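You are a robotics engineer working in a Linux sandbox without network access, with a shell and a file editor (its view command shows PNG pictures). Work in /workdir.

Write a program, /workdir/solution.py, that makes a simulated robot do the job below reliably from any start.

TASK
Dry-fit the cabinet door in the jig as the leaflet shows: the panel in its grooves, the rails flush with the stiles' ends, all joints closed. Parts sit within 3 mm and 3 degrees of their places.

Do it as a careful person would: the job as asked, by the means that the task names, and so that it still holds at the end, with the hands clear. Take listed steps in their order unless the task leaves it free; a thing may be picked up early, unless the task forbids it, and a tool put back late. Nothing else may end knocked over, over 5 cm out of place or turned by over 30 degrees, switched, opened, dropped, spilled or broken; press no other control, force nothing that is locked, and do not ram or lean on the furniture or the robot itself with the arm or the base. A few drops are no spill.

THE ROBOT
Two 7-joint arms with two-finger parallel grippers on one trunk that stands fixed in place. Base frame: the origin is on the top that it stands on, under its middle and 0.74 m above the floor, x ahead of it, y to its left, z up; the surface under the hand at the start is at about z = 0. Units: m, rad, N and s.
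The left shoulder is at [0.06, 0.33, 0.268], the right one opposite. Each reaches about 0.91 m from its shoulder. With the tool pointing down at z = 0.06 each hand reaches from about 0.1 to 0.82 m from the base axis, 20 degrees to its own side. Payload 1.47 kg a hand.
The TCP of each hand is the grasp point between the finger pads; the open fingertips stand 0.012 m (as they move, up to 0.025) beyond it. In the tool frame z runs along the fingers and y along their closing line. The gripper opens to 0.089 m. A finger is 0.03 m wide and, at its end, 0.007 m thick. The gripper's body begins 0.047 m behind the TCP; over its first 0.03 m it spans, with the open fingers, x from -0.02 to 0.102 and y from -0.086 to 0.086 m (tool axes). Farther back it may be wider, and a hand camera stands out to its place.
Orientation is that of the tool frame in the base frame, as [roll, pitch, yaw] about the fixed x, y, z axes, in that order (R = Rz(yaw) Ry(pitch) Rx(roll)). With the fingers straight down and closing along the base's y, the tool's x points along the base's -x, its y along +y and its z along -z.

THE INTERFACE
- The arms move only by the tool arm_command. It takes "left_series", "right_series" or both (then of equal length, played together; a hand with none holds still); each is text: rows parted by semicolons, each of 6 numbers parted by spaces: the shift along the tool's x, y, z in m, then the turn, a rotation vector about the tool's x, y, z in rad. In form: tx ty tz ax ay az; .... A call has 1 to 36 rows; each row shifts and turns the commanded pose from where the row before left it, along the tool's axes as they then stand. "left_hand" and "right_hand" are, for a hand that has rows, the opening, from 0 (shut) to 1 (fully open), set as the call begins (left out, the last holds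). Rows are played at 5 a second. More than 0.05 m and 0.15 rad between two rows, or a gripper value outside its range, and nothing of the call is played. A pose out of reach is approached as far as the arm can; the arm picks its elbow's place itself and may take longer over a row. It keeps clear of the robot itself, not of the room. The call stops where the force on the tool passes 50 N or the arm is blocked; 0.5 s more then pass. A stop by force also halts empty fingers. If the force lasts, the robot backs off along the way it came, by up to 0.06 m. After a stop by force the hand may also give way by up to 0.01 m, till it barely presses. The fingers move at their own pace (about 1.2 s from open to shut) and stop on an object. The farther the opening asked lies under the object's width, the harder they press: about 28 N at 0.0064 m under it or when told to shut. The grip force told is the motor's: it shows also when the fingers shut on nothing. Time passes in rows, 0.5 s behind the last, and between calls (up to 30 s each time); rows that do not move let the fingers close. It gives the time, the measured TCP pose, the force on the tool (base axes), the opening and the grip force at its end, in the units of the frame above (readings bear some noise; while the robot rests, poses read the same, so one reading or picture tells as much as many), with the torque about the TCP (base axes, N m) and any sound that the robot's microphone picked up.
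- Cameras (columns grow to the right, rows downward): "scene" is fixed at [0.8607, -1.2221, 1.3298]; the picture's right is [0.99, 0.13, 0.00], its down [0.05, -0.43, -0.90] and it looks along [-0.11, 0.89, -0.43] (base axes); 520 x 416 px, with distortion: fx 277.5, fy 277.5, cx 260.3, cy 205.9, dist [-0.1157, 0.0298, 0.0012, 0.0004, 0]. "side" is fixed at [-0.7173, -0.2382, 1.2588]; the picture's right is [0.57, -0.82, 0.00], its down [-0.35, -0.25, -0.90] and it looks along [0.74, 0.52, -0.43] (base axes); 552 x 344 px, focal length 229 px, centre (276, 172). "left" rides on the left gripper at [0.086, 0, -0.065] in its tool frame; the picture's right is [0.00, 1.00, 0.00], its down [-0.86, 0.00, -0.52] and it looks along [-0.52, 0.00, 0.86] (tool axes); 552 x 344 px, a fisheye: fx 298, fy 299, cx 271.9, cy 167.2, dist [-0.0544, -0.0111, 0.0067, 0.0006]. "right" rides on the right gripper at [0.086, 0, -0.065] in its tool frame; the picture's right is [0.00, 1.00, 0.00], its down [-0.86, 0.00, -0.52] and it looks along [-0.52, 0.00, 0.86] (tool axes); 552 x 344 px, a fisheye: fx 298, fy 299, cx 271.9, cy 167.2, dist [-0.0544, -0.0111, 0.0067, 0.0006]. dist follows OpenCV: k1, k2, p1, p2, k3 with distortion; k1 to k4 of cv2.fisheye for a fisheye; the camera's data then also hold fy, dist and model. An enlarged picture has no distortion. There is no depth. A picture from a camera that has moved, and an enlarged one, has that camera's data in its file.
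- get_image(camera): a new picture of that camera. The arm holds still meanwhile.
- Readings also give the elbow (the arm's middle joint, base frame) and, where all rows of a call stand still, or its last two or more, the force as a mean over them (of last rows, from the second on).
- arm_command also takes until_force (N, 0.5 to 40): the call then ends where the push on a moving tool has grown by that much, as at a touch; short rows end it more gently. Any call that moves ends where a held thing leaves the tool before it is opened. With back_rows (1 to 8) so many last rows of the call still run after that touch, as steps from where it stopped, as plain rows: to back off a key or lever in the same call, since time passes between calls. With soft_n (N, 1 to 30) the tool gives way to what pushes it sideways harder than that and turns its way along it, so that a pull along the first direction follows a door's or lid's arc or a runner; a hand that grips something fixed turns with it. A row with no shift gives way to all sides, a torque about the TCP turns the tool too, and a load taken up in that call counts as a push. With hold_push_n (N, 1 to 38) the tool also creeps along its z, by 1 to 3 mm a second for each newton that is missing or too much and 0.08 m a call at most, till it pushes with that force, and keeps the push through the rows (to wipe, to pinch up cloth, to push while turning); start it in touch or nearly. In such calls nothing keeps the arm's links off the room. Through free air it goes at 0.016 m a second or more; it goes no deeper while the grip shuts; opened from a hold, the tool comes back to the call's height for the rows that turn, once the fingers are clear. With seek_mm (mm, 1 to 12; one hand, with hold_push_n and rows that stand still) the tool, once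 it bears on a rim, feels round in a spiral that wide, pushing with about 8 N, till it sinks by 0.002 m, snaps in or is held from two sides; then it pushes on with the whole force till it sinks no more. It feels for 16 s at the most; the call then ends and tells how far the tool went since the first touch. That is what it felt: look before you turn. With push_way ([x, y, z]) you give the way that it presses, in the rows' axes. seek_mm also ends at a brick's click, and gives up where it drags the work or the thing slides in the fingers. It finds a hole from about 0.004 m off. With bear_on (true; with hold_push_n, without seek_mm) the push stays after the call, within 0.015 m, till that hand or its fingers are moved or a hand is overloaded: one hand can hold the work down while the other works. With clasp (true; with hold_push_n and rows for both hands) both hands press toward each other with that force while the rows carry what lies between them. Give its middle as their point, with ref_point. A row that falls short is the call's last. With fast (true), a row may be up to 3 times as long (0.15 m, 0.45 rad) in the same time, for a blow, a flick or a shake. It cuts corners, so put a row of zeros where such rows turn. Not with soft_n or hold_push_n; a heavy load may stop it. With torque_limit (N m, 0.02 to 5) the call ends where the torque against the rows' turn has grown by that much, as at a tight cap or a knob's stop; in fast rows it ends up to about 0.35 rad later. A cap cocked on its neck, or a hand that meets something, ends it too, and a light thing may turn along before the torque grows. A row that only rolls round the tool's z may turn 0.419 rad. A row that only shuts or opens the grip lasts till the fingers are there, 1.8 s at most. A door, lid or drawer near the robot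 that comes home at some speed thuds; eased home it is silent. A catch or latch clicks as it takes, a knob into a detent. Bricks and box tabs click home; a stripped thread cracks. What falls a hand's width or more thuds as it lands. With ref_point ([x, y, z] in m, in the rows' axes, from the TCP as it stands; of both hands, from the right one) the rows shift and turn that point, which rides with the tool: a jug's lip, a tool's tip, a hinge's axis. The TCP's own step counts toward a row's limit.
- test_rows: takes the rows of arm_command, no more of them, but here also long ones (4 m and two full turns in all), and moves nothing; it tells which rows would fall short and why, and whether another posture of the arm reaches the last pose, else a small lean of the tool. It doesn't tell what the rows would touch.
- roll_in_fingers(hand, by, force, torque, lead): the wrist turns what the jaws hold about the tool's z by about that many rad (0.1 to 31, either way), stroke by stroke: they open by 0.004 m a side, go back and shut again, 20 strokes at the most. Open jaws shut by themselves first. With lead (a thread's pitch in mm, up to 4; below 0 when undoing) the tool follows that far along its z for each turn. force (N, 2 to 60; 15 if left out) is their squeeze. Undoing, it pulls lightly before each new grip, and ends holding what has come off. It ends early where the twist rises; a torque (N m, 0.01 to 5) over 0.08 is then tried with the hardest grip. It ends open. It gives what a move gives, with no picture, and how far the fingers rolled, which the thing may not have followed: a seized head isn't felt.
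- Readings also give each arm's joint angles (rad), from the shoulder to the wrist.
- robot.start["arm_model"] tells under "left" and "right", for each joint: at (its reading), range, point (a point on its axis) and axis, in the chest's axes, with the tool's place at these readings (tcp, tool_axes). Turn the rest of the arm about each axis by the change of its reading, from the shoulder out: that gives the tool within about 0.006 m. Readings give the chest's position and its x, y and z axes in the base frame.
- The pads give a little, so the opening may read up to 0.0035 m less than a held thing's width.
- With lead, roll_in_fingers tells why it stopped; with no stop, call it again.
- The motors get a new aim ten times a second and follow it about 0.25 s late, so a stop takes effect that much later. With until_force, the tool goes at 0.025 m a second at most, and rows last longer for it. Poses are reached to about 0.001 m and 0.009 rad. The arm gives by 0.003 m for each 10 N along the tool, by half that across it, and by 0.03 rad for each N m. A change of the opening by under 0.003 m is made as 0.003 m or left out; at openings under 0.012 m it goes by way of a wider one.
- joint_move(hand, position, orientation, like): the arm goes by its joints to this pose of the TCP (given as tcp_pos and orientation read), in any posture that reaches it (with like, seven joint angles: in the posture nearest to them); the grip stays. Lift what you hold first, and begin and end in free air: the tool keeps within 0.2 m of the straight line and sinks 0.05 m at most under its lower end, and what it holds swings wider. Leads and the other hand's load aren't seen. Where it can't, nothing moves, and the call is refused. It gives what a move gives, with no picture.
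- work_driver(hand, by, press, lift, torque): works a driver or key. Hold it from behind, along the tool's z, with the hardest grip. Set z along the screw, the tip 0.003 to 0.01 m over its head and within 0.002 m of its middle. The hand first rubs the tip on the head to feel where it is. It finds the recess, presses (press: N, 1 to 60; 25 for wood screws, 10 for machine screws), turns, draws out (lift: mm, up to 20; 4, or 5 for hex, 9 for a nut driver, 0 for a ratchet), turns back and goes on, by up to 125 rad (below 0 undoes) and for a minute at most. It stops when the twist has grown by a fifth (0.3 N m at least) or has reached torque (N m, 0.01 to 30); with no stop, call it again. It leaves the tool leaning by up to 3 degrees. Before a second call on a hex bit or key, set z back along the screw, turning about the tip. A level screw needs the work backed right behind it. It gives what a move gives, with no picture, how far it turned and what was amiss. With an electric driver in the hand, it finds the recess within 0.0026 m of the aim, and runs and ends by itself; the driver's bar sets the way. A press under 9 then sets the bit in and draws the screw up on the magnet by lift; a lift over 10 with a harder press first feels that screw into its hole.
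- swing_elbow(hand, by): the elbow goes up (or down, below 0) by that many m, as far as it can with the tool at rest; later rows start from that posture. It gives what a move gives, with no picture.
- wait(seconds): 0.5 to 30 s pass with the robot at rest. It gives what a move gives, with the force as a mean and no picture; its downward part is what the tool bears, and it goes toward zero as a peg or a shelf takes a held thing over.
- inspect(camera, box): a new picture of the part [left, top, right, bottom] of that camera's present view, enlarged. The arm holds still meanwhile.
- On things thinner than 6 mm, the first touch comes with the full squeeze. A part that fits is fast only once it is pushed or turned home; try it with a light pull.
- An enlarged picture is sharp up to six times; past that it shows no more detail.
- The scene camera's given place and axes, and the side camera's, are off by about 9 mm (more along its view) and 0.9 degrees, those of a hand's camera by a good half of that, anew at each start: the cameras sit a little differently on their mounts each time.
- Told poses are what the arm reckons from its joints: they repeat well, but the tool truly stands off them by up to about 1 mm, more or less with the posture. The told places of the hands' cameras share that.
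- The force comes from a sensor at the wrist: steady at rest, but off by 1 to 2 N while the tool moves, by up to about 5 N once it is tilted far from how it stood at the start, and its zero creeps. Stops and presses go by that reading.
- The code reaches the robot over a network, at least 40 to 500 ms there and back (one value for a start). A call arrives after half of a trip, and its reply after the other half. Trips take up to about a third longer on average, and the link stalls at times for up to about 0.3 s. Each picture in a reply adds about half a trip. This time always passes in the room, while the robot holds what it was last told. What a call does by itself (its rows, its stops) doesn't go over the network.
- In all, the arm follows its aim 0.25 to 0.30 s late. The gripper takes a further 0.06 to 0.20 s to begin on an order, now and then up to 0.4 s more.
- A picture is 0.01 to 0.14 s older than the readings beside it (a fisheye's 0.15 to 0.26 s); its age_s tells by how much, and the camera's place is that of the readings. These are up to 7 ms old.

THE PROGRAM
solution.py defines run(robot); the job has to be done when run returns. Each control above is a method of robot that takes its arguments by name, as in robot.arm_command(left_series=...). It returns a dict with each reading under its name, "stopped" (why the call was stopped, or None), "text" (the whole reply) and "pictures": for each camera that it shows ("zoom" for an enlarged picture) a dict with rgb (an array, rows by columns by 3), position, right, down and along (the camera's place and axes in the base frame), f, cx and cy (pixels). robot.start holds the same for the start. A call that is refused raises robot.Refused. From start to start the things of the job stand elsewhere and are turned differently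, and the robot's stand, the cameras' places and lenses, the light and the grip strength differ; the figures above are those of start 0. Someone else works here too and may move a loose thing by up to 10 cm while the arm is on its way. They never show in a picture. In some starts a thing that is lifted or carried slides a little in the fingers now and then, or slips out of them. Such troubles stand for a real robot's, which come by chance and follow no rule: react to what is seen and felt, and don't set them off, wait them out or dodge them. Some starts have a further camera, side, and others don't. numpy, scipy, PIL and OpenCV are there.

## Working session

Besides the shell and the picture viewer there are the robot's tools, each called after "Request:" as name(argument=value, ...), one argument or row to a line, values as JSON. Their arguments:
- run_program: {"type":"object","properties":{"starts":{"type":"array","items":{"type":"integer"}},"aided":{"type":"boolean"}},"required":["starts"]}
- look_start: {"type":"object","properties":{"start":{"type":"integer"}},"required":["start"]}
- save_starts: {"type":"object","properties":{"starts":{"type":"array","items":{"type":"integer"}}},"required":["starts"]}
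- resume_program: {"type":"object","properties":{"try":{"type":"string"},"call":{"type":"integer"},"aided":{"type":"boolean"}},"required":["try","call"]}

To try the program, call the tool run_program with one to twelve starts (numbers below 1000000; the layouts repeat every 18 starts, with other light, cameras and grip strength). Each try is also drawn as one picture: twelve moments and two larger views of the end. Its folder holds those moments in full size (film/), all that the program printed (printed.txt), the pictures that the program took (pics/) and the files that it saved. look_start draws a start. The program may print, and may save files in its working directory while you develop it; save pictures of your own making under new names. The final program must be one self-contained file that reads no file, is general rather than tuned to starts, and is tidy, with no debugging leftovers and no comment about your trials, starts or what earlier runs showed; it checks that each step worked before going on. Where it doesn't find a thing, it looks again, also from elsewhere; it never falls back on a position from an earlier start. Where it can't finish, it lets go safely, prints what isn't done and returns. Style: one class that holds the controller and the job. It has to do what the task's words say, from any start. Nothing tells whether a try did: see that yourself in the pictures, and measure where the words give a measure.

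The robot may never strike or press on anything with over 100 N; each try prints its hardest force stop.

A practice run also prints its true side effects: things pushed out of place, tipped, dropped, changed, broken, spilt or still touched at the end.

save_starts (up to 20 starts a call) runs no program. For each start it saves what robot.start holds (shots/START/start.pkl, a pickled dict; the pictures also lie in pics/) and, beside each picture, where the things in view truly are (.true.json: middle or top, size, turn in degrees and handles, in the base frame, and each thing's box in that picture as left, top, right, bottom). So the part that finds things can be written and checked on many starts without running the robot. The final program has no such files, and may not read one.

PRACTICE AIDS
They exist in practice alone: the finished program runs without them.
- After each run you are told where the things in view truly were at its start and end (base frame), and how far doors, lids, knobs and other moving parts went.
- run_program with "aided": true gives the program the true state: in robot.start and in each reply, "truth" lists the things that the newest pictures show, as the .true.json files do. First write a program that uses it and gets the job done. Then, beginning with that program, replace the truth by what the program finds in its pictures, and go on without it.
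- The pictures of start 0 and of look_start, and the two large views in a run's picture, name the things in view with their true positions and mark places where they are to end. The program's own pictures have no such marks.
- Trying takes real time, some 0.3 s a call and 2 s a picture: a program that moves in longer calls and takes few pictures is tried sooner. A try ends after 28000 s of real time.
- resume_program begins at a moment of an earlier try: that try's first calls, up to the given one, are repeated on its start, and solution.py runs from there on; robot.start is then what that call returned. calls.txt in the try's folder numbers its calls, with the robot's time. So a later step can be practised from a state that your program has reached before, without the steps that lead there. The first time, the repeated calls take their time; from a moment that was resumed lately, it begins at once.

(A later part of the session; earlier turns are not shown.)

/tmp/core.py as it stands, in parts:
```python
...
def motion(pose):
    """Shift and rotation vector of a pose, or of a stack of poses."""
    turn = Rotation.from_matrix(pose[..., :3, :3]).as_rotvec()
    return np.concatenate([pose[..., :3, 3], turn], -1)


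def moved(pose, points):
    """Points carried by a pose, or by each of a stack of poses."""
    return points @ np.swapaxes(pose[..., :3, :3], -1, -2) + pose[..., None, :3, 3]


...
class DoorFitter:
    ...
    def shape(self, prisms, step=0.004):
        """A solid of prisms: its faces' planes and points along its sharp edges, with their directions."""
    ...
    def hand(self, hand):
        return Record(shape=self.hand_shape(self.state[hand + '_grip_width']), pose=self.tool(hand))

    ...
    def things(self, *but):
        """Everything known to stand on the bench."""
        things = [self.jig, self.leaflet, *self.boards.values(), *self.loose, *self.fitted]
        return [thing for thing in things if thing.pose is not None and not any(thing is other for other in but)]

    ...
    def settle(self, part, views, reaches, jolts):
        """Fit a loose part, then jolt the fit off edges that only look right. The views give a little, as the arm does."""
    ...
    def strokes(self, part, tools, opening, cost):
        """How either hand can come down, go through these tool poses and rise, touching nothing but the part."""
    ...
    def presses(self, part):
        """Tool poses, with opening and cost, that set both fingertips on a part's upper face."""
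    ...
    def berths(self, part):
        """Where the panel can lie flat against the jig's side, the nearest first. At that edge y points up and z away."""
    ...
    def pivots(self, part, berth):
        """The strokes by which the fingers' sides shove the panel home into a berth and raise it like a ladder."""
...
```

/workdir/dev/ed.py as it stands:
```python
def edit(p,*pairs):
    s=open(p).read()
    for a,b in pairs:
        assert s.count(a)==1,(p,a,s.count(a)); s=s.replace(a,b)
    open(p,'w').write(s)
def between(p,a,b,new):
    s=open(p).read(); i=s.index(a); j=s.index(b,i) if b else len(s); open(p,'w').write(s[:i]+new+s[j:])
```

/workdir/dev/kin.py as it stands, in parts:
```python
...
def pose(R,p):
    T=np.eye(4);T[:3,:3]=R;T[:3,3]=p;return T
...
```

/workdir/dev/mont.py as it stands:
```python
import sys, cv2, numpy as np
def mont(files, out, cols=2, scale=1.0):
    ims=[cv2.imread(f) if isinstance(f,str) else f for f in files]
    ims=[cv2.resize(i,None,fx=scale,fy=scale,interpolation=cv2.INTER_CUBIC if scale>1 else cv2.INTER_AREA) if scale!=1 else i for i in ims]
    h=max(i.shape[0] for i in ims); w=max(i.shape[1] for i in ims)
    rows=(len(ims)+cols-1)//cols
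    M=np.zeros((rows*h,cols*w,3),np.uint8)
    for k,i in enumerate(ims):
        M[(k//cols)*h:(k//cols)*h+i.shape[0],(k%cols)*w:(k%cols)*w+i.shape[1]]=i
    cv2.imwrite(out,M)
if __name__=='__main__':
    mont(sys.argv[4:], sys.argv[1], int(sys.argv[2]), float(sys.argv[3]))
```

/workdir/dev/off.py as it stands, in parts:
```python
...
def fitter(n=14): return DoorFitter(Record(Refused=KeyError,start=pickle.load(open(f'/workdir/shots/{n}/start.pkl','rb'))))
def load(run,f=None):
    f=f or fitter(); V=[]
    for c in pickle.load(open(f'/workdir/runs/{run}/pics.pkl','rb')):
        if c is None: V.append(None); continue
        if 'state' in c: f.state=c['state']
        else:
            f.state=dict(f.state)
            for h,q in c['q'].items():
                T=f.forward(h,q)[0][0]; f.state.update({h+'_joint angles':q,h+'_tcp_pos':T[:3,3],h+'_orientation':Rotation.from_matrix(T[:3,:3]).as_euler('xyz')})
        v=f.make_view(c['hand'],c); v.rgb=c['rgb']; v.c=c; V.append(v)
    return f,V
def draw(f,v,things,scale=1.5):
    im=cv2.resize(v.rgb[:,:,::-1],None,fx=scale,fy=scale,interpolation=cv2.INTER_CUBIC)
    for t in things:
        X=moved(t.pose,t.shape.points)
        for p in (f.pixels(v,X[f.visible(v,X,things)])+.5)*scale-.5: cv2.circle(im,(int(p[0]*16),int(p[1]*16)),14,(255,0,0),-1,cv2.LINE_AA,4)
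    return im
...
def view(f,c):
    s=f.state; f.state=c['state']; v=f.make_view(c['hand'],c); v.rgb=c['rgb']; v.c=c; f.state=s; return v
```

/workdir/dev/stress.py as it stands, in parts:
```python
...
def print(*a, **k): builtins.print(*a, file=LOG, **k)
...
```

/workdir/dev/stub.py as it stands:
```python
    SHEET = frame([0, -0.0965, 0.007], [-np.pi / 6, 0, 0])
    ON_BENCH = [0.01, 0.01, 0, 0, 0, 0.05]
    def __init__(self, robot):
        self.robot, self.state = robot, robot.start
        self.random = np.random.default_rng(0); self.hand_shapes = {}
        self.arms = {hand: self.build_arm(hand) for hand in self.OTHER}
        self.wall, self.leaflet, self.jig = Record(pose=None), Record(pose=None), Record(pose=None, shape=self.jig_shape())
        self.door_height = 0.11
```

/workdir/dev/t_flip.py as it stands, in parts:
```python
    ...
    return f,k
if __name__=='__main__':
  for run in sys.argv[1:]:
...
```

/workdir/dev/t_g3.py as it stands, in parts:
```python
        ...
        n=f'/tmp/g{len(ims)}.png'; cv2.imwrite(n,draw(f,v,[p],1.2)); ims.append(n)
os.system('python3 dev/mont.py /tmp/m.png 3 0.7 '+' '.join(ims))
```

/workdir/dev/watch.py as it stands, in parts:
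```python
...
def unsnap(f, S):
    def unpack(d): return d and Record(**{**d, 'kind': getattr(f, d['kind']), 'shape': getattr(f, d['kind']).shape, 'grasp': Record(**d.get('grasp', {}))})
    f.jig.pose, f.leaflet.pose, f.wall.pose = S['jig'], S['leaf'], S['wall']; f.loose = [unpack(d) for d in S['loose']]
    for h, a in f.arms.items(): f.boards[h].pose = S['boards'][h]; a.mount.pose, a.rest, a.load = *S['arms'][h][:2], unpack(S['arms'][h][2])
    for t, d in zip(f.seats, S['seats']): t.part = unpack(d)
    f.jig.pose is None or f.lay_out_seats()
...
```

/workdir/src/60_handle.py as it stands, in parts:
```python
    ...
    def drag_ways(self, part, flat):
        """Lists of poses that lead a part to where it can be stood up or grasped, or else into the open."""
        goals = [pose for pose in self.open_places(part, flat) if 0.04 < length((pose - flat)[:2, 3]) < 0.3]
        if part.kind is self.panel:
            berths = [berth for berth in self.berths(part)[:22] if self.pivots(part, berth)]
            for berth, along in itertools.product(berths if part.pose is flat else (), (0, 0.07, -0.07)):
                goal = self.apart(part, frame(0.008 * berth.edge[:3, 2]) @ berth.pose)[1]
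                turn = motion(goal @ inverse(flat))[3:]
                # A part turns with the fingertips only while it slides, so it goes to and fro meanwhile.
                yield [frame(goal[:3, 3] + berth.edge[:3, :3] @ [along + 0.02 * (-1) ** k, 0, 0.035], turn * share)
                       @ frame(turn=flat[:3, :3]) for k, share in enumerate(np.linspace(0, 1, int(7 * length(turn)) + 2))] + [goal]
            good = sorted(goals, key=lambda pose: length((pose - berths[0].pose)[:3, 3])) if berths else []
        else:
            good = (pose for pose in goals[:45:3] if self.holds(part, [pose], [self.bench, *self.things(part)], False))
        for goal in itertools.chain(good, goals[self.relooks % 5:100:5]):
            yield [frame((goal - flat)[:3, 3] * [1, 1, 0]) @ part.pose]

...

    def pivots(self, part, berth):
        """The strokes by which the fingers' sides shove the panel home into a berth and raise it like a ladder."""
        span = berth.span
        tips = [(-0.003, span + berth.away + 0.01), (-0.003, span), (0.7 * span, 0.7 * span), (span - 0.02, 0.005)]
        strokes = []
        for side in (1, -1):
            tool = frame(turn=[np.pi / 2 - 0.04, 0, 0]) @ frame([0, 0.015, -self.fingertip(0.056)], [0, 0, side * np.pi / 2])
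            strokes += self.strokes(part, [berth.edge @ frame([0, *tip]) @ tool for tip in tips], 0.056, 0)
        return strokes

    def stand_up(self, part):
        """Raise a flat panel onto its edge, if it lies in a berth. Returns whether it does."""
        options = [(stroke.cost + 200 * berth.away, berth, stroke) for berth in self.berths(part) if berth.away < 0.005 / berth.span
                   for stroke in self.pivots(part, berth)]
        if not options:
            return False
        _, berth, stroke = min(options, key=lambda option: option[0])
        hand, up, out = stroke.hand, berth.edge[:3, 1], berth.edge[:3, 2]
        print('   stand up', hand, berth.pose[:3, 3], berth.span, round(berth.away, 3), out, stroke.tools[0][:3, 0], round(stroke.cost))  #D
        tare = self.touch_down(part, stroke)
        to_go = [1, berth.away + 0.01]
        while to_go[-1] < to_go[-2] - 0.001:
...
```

```bash
cd /workdir && rm -rf backup/src_040 && cp -r src backup/src_040 && cat > dev/t_drop.py <<'E'
from off import *
import core; core.mm=mm; core.show=show
def case(run,which=0):
    P=pickle.load(open(f'runs/{run}/pics.pkl','rb')); out=[]
    for k in range(3,len(P)):
        if 'examine' in P[k-1]['stack'] and 'examine' in P[k-3]['stack'] and 'examine' not in P[k]['stack']:
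            f=fitter(); f.state=P[k-1]['state']; unsnap(f,P[k-1]['snap'])
            ps=[p for p in f.loose if p.kind is f.panel]
            if len(f.fitted)==3 and ps and abs(ps[0].pose[2,1])>.3:
                if len(out)==which:
                    V=[view(f,c) for c in P[k-3:k]]; f.settle(ps[0],V,(12,8,6,4,3,2,2),10); return f,ps[0],V
                out.append(k)
def plan(f,p,extra=(),name='/tmp/p.png'):
    im=np.full((520,820,3),255,np.uint8)
    px=lambda X:np.int32(np.c_[(0.7-X[:,1])*650,(0.78-X[:,0])*650])
    def poly(X,c): cv2.polylines(im,[cv2.convexHull(px(X))],True,c,1,cv2.LINE_AA)
    for t in f.things():
        for q in px(moved(t.pose,t.shape.points)): cv2.circle(im,tuple(map(int,q)),1,(0,0,255) if t is p else (90,90,90),-1)
    poly(moved(f.wall.pose,np.array([[.702,-1.08,0],[.702,.143,0],[0,.143,0],[0,-1.08,0]])),(0,150,0))
    for a in f.arms.values(): cv2.circle(im,tuple(map(int,px(a.foot[None])[0])),40,(0,0,0),1)
    for e in extra: poly(moved(e,p.shape.corners),(255,0,0))
    cv2.imwrite(name,im)
if __name__=='__main__':
    ims=[]
    for n in (202,204,207,214,206,203,201):
        r=case(f'039_start{n}')
        if not r: print(n,'none'); continue
        f,p,V=r; print(n,p.pose[:3,3],p.pose[:3,1],round(p.quality,2)); plan(f,p,name=f'/tmp/p{n}.png')
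        im=cv2.imread(f'/tmp/p{n}.png'); im[260:,560:]=cv2.resize(draw(f,V[1],[p],1),(260,260)); cv2.putText(im,str(n),(10,30),0,1,(0,0,0)); ims.append(im)
    ims+=[ims[0]*0]*(len(ims)%2)
    cv2.imwrite('/tmp/m.png',cv2.resize(np.vstack([np.hstack(ims[i:i+2]) for i in range(0,len(ims),2)]),None,fx=.85,fy=.85,interpolation=cv2.INTER_AREA))
E
dev/py dev/t_drop.py
```

```text
202 [0.5696 0.247  0.0027] [-0.0029 -0.0204 -0.9998] 0.68
204 [0.2936 0.3298 0.0024] [-0.0083 -0.0042 -1.    ] 0.68
207 [0.3506 0.3154 0.0138] [ 0.2703  0.0894 -0.9586] 0.67
214 [0.4102 0.2529 0.0165] [-0.0085 -0.2964  0.955 ] 0.72
206 [0.5138 0.1115 0.029 ] [0.4761 0.354  0.805 ] 0.73
203 [0.2613 0.0427 0.0388] [ 0.8006 -0.0342  0.5982] 0.84
201 [0.4025 0.4763 0.0165] [ 0.2902 -0.0892 -0.9528] 0.83
```

View /tmp/m.png

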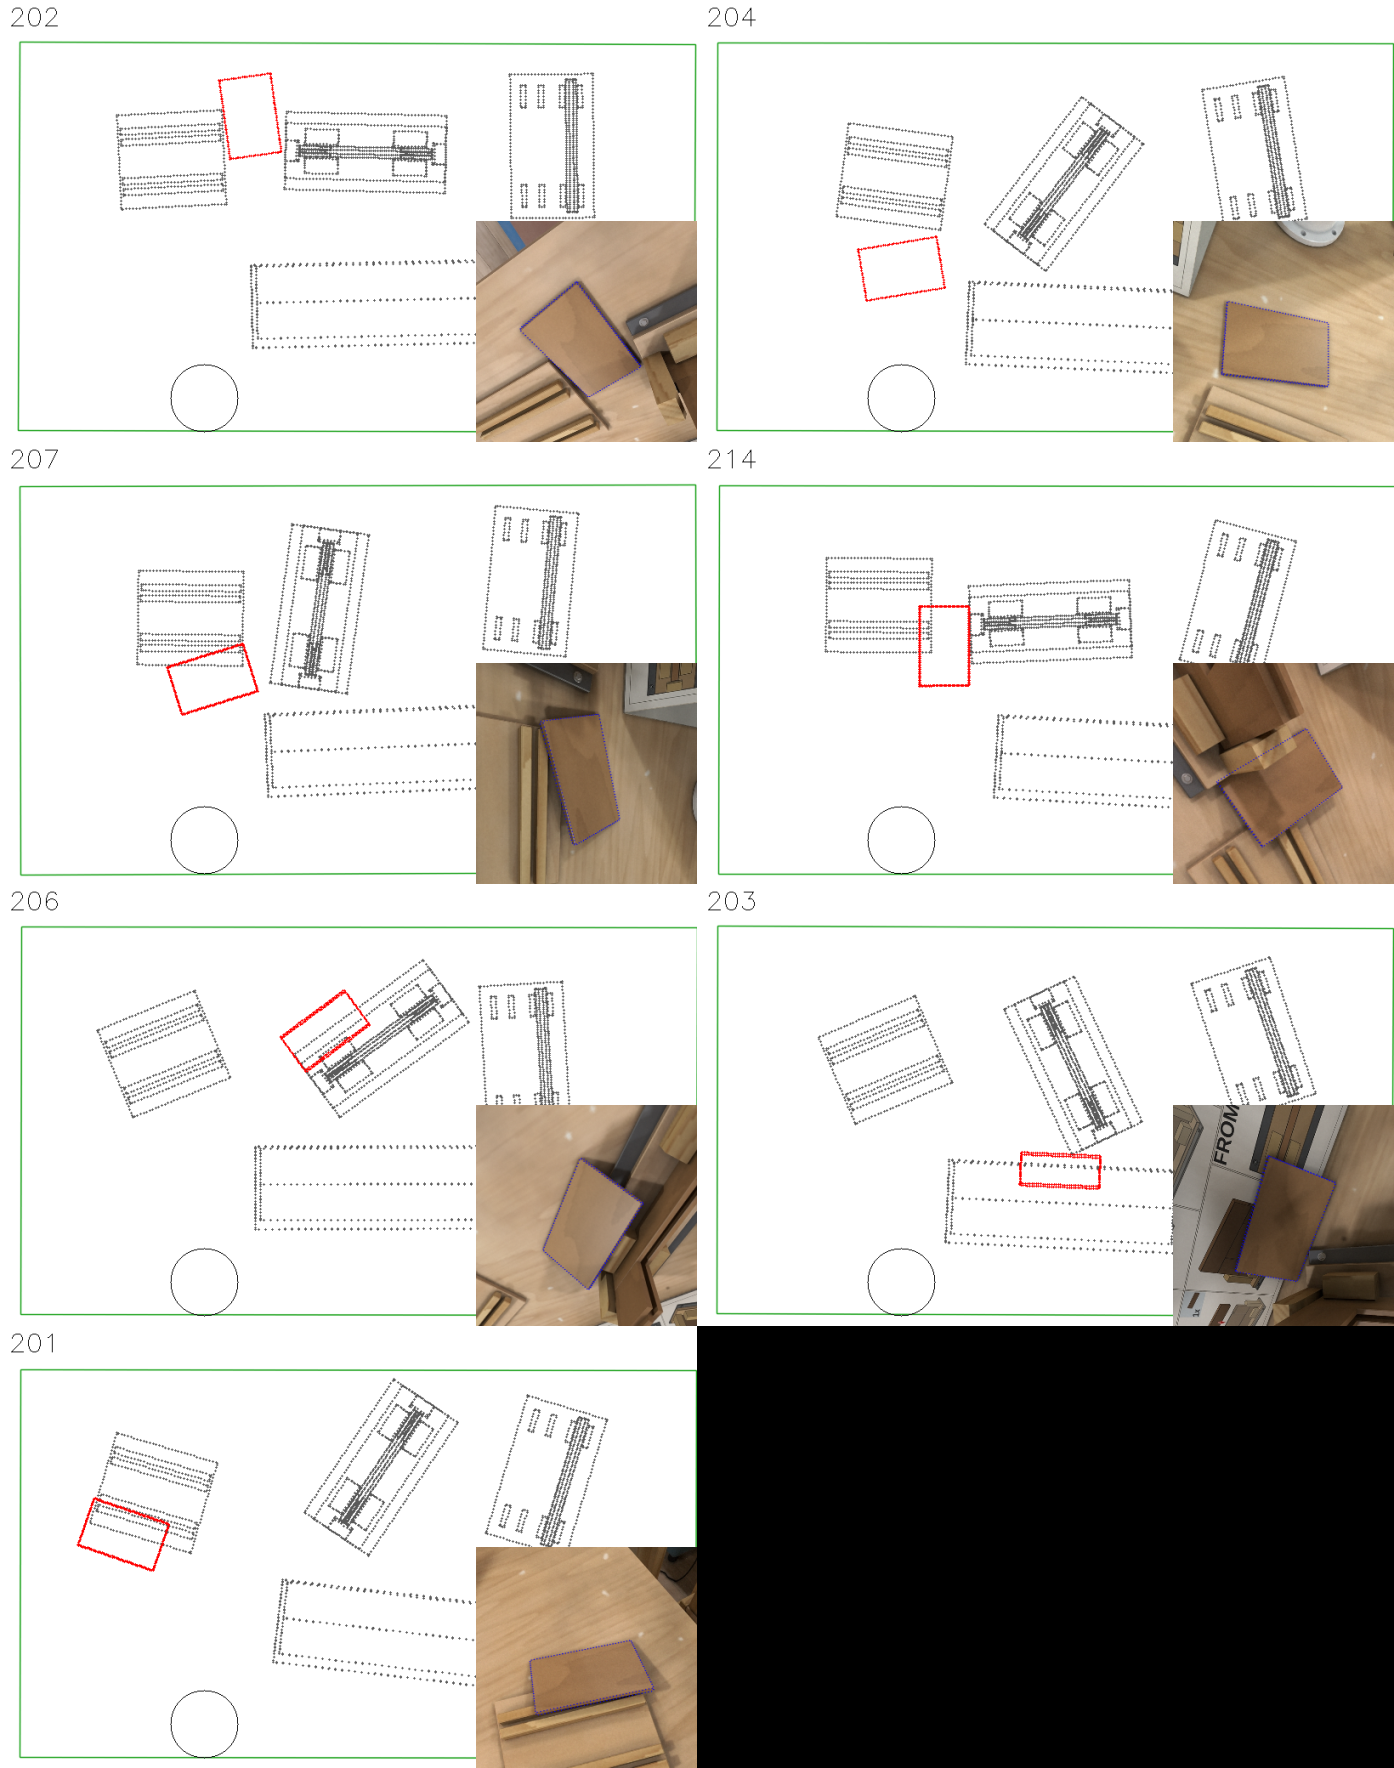

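```bash
cd /workdir
cat > /tmp/a.py <<'E'
from t_drop import *
from multiprocessing import Pool
def one(n):
    f,p,V=case(f'039_start{n}'); t=time.time()
    S=[s for tool,o,c in f.presses(p) for s in f.strokes(p,[tool],o,c)]
    b=f.boards['left']; b.kind=Record(name='board',size=np.array([.19,.059,.018]))
    B=[s for tool,o,c in f.presses(b) for s in f.strokes(b,[tool],o,c)]
    be=[x for x in f.berths(p) if f.pivots(p,x)]; f.boards['left'].pose=None; b2=[x for x in f.berths(p) if f.pivots(p,x)]
    d=lambda S:[(s.hand[0],round(float(s.cost)),round(float(np.arccos(-s.tools[0][2,2])),1)) for s in sorted(S,key=lambda s:s.cost)[:3]]
    return n,len(S),d(S),'board',len(B),d(B),'berths',len(be),len(b2),sum(x.span<.1 for x in b2),round(time.time()-t)
with Pool(2) as pool:
    for r in pool.map(one,(202,204,207,214,206,203,201),1): print(*r)
E
dev/py /tmp/a.py; grep -h -A3 "drag " runs/039_start20[0156]/log.txt runs/039_start210/log.txt | grep -v sight | cut -c1-150 | head -60
```

```text
202 10 [('l', 1, 0.1), ('l', 2, 0.1), ('l', 2, 0.1)] board 30 [('l', 3, 0.1), ('l', 3, 0.1), ('l', 3, 0.1)] berths 0 0 0 2
204 3 [('r', 8, 0.5), ('r', 8, 0.4), ('r', 8, 0.4)] board 24 [('l', 4, 0.1), ('l', 4, 0.1), ('l', 4, 0.1)] berths 0 0 0 5
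207 9 [('r', 4, 0.3), ('r', 4, 0.3), ('l', 10, 0.5)] board 26 [('l', 3, 0.1), ('l', 3, 0.1), ('l', 3, 0.1)] berths 0 1 1 5
214 3 [('r', 17, 0.6), ('r', 17, 0.6), ('l', 20, 0.1)] board 27 [('l', 3, 0.1), ('l', 3, 0.1), ('l', 3, 0.1)] berths 0 0 0 3
206 22 [('l', 1, 0.5), ('l', 1, 0.5), ('l', 1, 0.6)] board 30 [('l', 3, 0.1), ('l', 3, 0.1), ('l', 3, 0.1)] berths 4 4 4 4
203 0 [] board 24 [('l', 3, 0.1), ('l', 3, 0.1), ('l', 3, 0.1)] berths 0 1 1 4
201 30 [('l', 3, 0.2), ('l', 3, 0.2), ('l', 3, 0.2)] board 19 [('l', 3, 0.1), ('l', 3, 0.1), ('l', 3, 0.1)] berths 0 0 0 5
   drag right panel [0.2293 0.2962 0.003 ] to [0.31  0.28  0.003] 0.0 [-0.4124  0.1384 -0.9004] 0.08 5
   touch right [0.3 0.7 -0.3|-1 -5 -1] [-0.1  0.1  0.6]
   dragged None [-1.1, 1.1, 8.4] [-0.1, 0.12, 0.04] [0.5 1.9 0.6|-5 5 -3]
--
   drag right panel [0.3067 0.2792 0.003 ] to [0.37  0.22  0.003] -0.0 [-0.0955  0.0291 -0.995 ] 0.08 8
   touch right [0.5 1.0 -0.4|1 -1 0] [-0.2 -0.1  0.5]
   dragged None [1.8, -1.1, 9.7] [-0.17, -0.08, 0.02] [-2.6 4.5 -0.2|-16 -9 1]
--
   drag left panel [0.3746 0.2334 0.003 ] to [0.5656 0.1546 0.003 ] 0.01 [-0.4141  0.1331 -0.9004] 0.08 9
   touch left [1.3 0.5 -1.1|-4 1 3] [-0.4  0.4  0.9]
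   dragged None [-1.0, -0.4, 11.0] [0.14, -0.24, -0.09] [1.7 0.5 -2.2|5 7 2]
--
   drag left rail [0.3611 0.4099 0.0149] to [0.31   0.44   0.0149] -0.0 [ 0.257  -0.4568 -0.8517] 0.056 6
   touch left [-0.4 0.8 -0.6|-2 1 3] [0.1 0.  0.2]
   dragged None [2.9, -1.5, 5.1] [-0.03, -0.16, -0.12] [5.1 1.3 8.2|-4 -1 6]
--
   drag left panel [0.4037 0.4758 0.0171] to [0.33   0.56   0.0171] -0.0 [ 0.3406 -0.108  -0.934 ] 0.08 3
   touch left [1.9 -0.0 -1.2|-3 -0 2] [-0.3 -0.4  1.4]
   dragged None [3.4, -2.2, 5.0] [-0.18, 0.19, 0.02] [-4.9 -0.5 19.2|-6 5 -2]
--
   drag left panel [0.3951 0.4871 0.0141] to [0.33   0.56   0.0141] 0.0 [ 0.3461 -0.1003 -0.9328] 0.08 3
   touch left [0.9 -0.7 -1.9|-3 1 0] [-0.2  0.3  1.5]
   dragged None [1.7, 0.7, 3.9] [-0.11, 0.23, -0.03] [-4.6 -0.5 9.7|-1 3 -2]
--
   drag left panel [0.3511 0.5341 0.003 ] to [0.31  0.48  0.003] 0.0 [ 0.0312  0.0948 -0.995 ] 0.069 3
   touch left [0.3 -0.0 -0.2|-1 0 -4] [0.6 0.1 1.2]
   dragged None [2.2, 3.1, 7.6] [-0.15, 0.12, 0.0] [3.0 0.6 0.4|1 5 4]
--
   drag right panel [0.3616 0.1431 0.003 ] to [0.4124 0.0724 0.003 ] -0.37 [ 0.0512  0.0857 -0.995 ] 0.08 1
   touch right [-0.6 0.2 -0.3|-0 7 -0] [ 0.1 -0.4  0.3]
   dragged None [0.8, 2.0, 8.2] [0.07, 0.22, -0.09] [3.3 -1.8 -0.5|13 -1 0]
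--
   drag left panel [0.5139 0.1111 0.0287] to [0.59   0.12   0.0287] 0.0 [-0.1462 -0.1073 -0.9834] 0.08 4
   touch left [-0.1 0.1 -1.5|2 0 1] [ 0.6 -0.1  0.2]
   dragged None [0.9, -1.1, 0.2] [0.16, 0.11, -0.02] [3.1 -0.0 24.8|2 0 1]
--
   drag left panel [0.5139 0.1116 0.0291] to [0.59   0.12   0.0291] 0.0 [-0.3791 -0.3692 -0.8485] 0.08 3
   touch left [0.1 0.6 -1.1|-4 8 1] [-0.1  0.   0.7]
   dragged None [-1.8, -0.2, 2.8] [0.18, -0.05, 0.03] [3.2 -2.7 5.6|6 -5 -0]
--
   drag left panel [0.5159 0.1119 0.0283] to [0.59   0.12   0.0283] 0.0 [-0.3678 -0.3614 -0.8568] 0.08 1
   touch left [0.9 0.1 -1.5|5 -1 -3] [0.2 0.2 0.4]
   dragged None [-1.4, 0.4, 3.3] [0.18, 0.02, 0.03] [3.4 -2.4 5.6|-0 0 -2]
--
   drag left panel [0.5173 0.1122 0.0285] to [0.59   0.12   0.0285] 0.0 [-0.3828 -0.2842 -0.879 ] 0.08 1
   touch left [0.9 0.5 -0.6|1 3 2] [0.4 0.4 0.5]
   dragged None [-2.4, -1.7, 4.4] [0.27, 0.09, -0.01] [8.5 0.2 14.4|1 -0 -0]
--
   drag left panel [0.5189 0.1134 0.0276] to [0.59   0.12   0.0276] 0.0 [-0.3715 -0.2808 -0.885 ] 0.08 1
   touch left [-2.3 0.3 -1.4|-1 -1 -2] [-0.4 -0.5  0.8]
   dragged None [-3.9, -1.8, 7.3] [0.37, 0.15, 0.04] [6.1 1.1 15.2|3 -3 -5]
--
   drag left panel [0.5189 0.1137 0.0277] to [0.59   0.12   0.0277] -0.0 [-0.345  -0.347  -0.8721] 0.08 1
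   touch left [1.1 -0.2 -1.0|-1 -2 0] [0.8 0.3 0.9]
   dragged None [-2.1, -0.8, 3.0] [0.3, -0.05, -0.01] [3.1 -2.0 4.8|2 1 -3]
--
   drag left panel [0.5513 0.2736 0.008 ] to [0.57  0.14  0.008] -0.0 [-0.105   0.1884 -0.9765] 0.08 1
   touch left [-0.5 0.9 -1.1|3 1 -2] [ 0.2  0.  -0.1]
   dragged None [-2.9, 2.2, 7.2] [-0.02, 0.01, -0.09] [-1.4 0.6 4.8|-5 -4 3]
--
```

```bash
cd /workdir && python3 - <<'E'
import sys; sys.path.insert(0,'dev')
from ed import edit
edit('src/60_handle.py',("    def pivots(self, part, berth):","    def pivots(self, part, berth, run_up):"),
("span + berth.away + 0.01), (-0.003, span)","span + run_up), (-0.003, span)"),
("if self.pivots(part, berth)]","if self.pivots(part, berth, 0.025)]"),
("for stroke in self.pivots(part, berth)]","for stroke in self.pivots(part, berth, berth.away + 0.01)]"))
E
cat > dev/t_berths.py <<'E'
from t_drop import *
from multiprocessing import Pool
def scene(run):
    P=pickle.load(open(f'runs/{run}/pics.pkl','rb'))
    c=[c for c in P if sum(bool(s) for s in c['snap']['seats'])==3 and 'examine' in c['stack']][0]
    f=fitter(); f.state=c['state']; unsnap(f,c['snap']); return f,[p for p in f.loose if p.kind is f.panel][0]
R={int(r.split('start')[1])%18:os.path.basename(r) for r in sorted(glob.glob('runs/031_start*')+glob.glob('runs/03[23]_start*')+['runs/039_start207'])}
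def one(n):
    f,p=scene(R[n]); f.loose=[q for q in f.loose]; out=[]
    for k in range(2):
        be=[x for x in f.berths(p) if f.pivots(p,x,.025)]; f.boards['left'].pose=None
        out.append([(tuple(map(float,d)),sum(np.allclose(x.edge[:2,2],d,atol=.1) and x.span<.1 for x in be),sum(np.allclose(x.edge[:2,2],d,atol=.1) and x.span>.1 for x in be)) for d in np.unique(np.round([x.edge[:2,2] for x in be],1),axis=0)])
    return n,motion(f.jig.pose)[[0,1,5]].round(2),*out
if __name__=='__main__':
  with Pool(2) as pool:
    for r in pool.map(one,sorted(R),1): print(*r)
E
dev/py dev/t_berths.py
```

```text
0 [0.47 0.02 1.35] [((1.0, -0.2), 10, 1)] [((1.0, -0.2), 10, 1)]
1 [0.53 0.13 3.11] [((0.0, 1.0), 10, 0)] [((0.0, 1.0), 10, 9)]
2 [0.5  0.02 2.84] [((-0.3, -1.0), 1, 0), ((0.3, 1.0), 11, 10)] [((-0.3, -1.0), 1, 0), ((0.3, 1.0), 11, 10)]
3 [0.52 0.01 2.56] [((-0.6, -0.8), 4, 2), ((0.6, 0.8), 9, 7)] [((-0.6, -0.8), 4, 2), ((0.6, 0.8), 9, 7)]
4 [0.5  0.04 1.55] [] []
5 [0.45 0.02 0.44] [((-0.4, 0.9), 2, 0), ((0.4, -0.9), 11, 1)] [((-0.4, 0.9), 7, 3), ((0.4, -0.9), 11, 1)]
6 [0.45 0.03 2.49] [((-0.6, -0.8), 7, 3), ((0.6, 0.8), 5, 5)] [((-0.6, -0.8), 7, 3), ((0.6, 0.8), 5, 5)]
7 [ 0.48 -0.06  3.01] [((0.1, 1.0), 11, 11)] [((0.1, 1.0), 11, 11)]
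8 [0.5  0.01 2.2 ] [((-0.8, -0.6), 1, 0), ((0.8, 0.6), 7, 4)] [((-0.8, -0.6), 1, 0), ((0.8, 0.6), 7, 4)]
9 [0.48 0.12 3.  ] [((-0.1, -1.0), 10, 10), ((0.1, 1.0), 0, 1)] [((-0.1, -1.0), 10, 10), ((0.1, 1.0), 5, 5)]
10 [0.55 0.03 2.01] [((-0.9, -0.4), 8, 4), ((0.9, 0.4), 1, 0)] [((-0.9, -0.4), 8, 4), ((0.9, 0.4), 1, 0)]
11 [0.55 0.07 2.03] [((-0.9, -0.4), 7, 1)] [((-0.9, -0.4), 7, 1)]
12 [ 0.53 -0.02  3.07] [((0.1, 1.0), 11, 11)] [((0.1, 1.0), 11, 11)]
13 [ 0.52 -0.06 -0.04] [((0.0, 1.0), 11, 11)] [((0.0, 1.0), 11, 11)]
14 [0.45 0.03 2.04] [((0.9, 0.5), 11, 7)] [((0.9, 0.5), 11, 7)]
15 [0.53 0.05 1.  ] [((-0.8, 0.5), 5, 2), ((0.8, -0.5), 6, 2)] [((-0.8, 0.5), 6, 3), ((0.8, -0.5), 6, 2)]
16 [0.45 0.06 1.61] [((1.0, 0.0), 11, 0)] [((1.0, 0.0), 11, 0)]
17 [ 0.48 -0.01  0.2 ] [((-0.2, 1.0), 1, 0), ((0.2, -1.0), 2, 0)] [((-0.2, 1.0), 9, 9), ((0.2, -1.0), 2, 0)]
```

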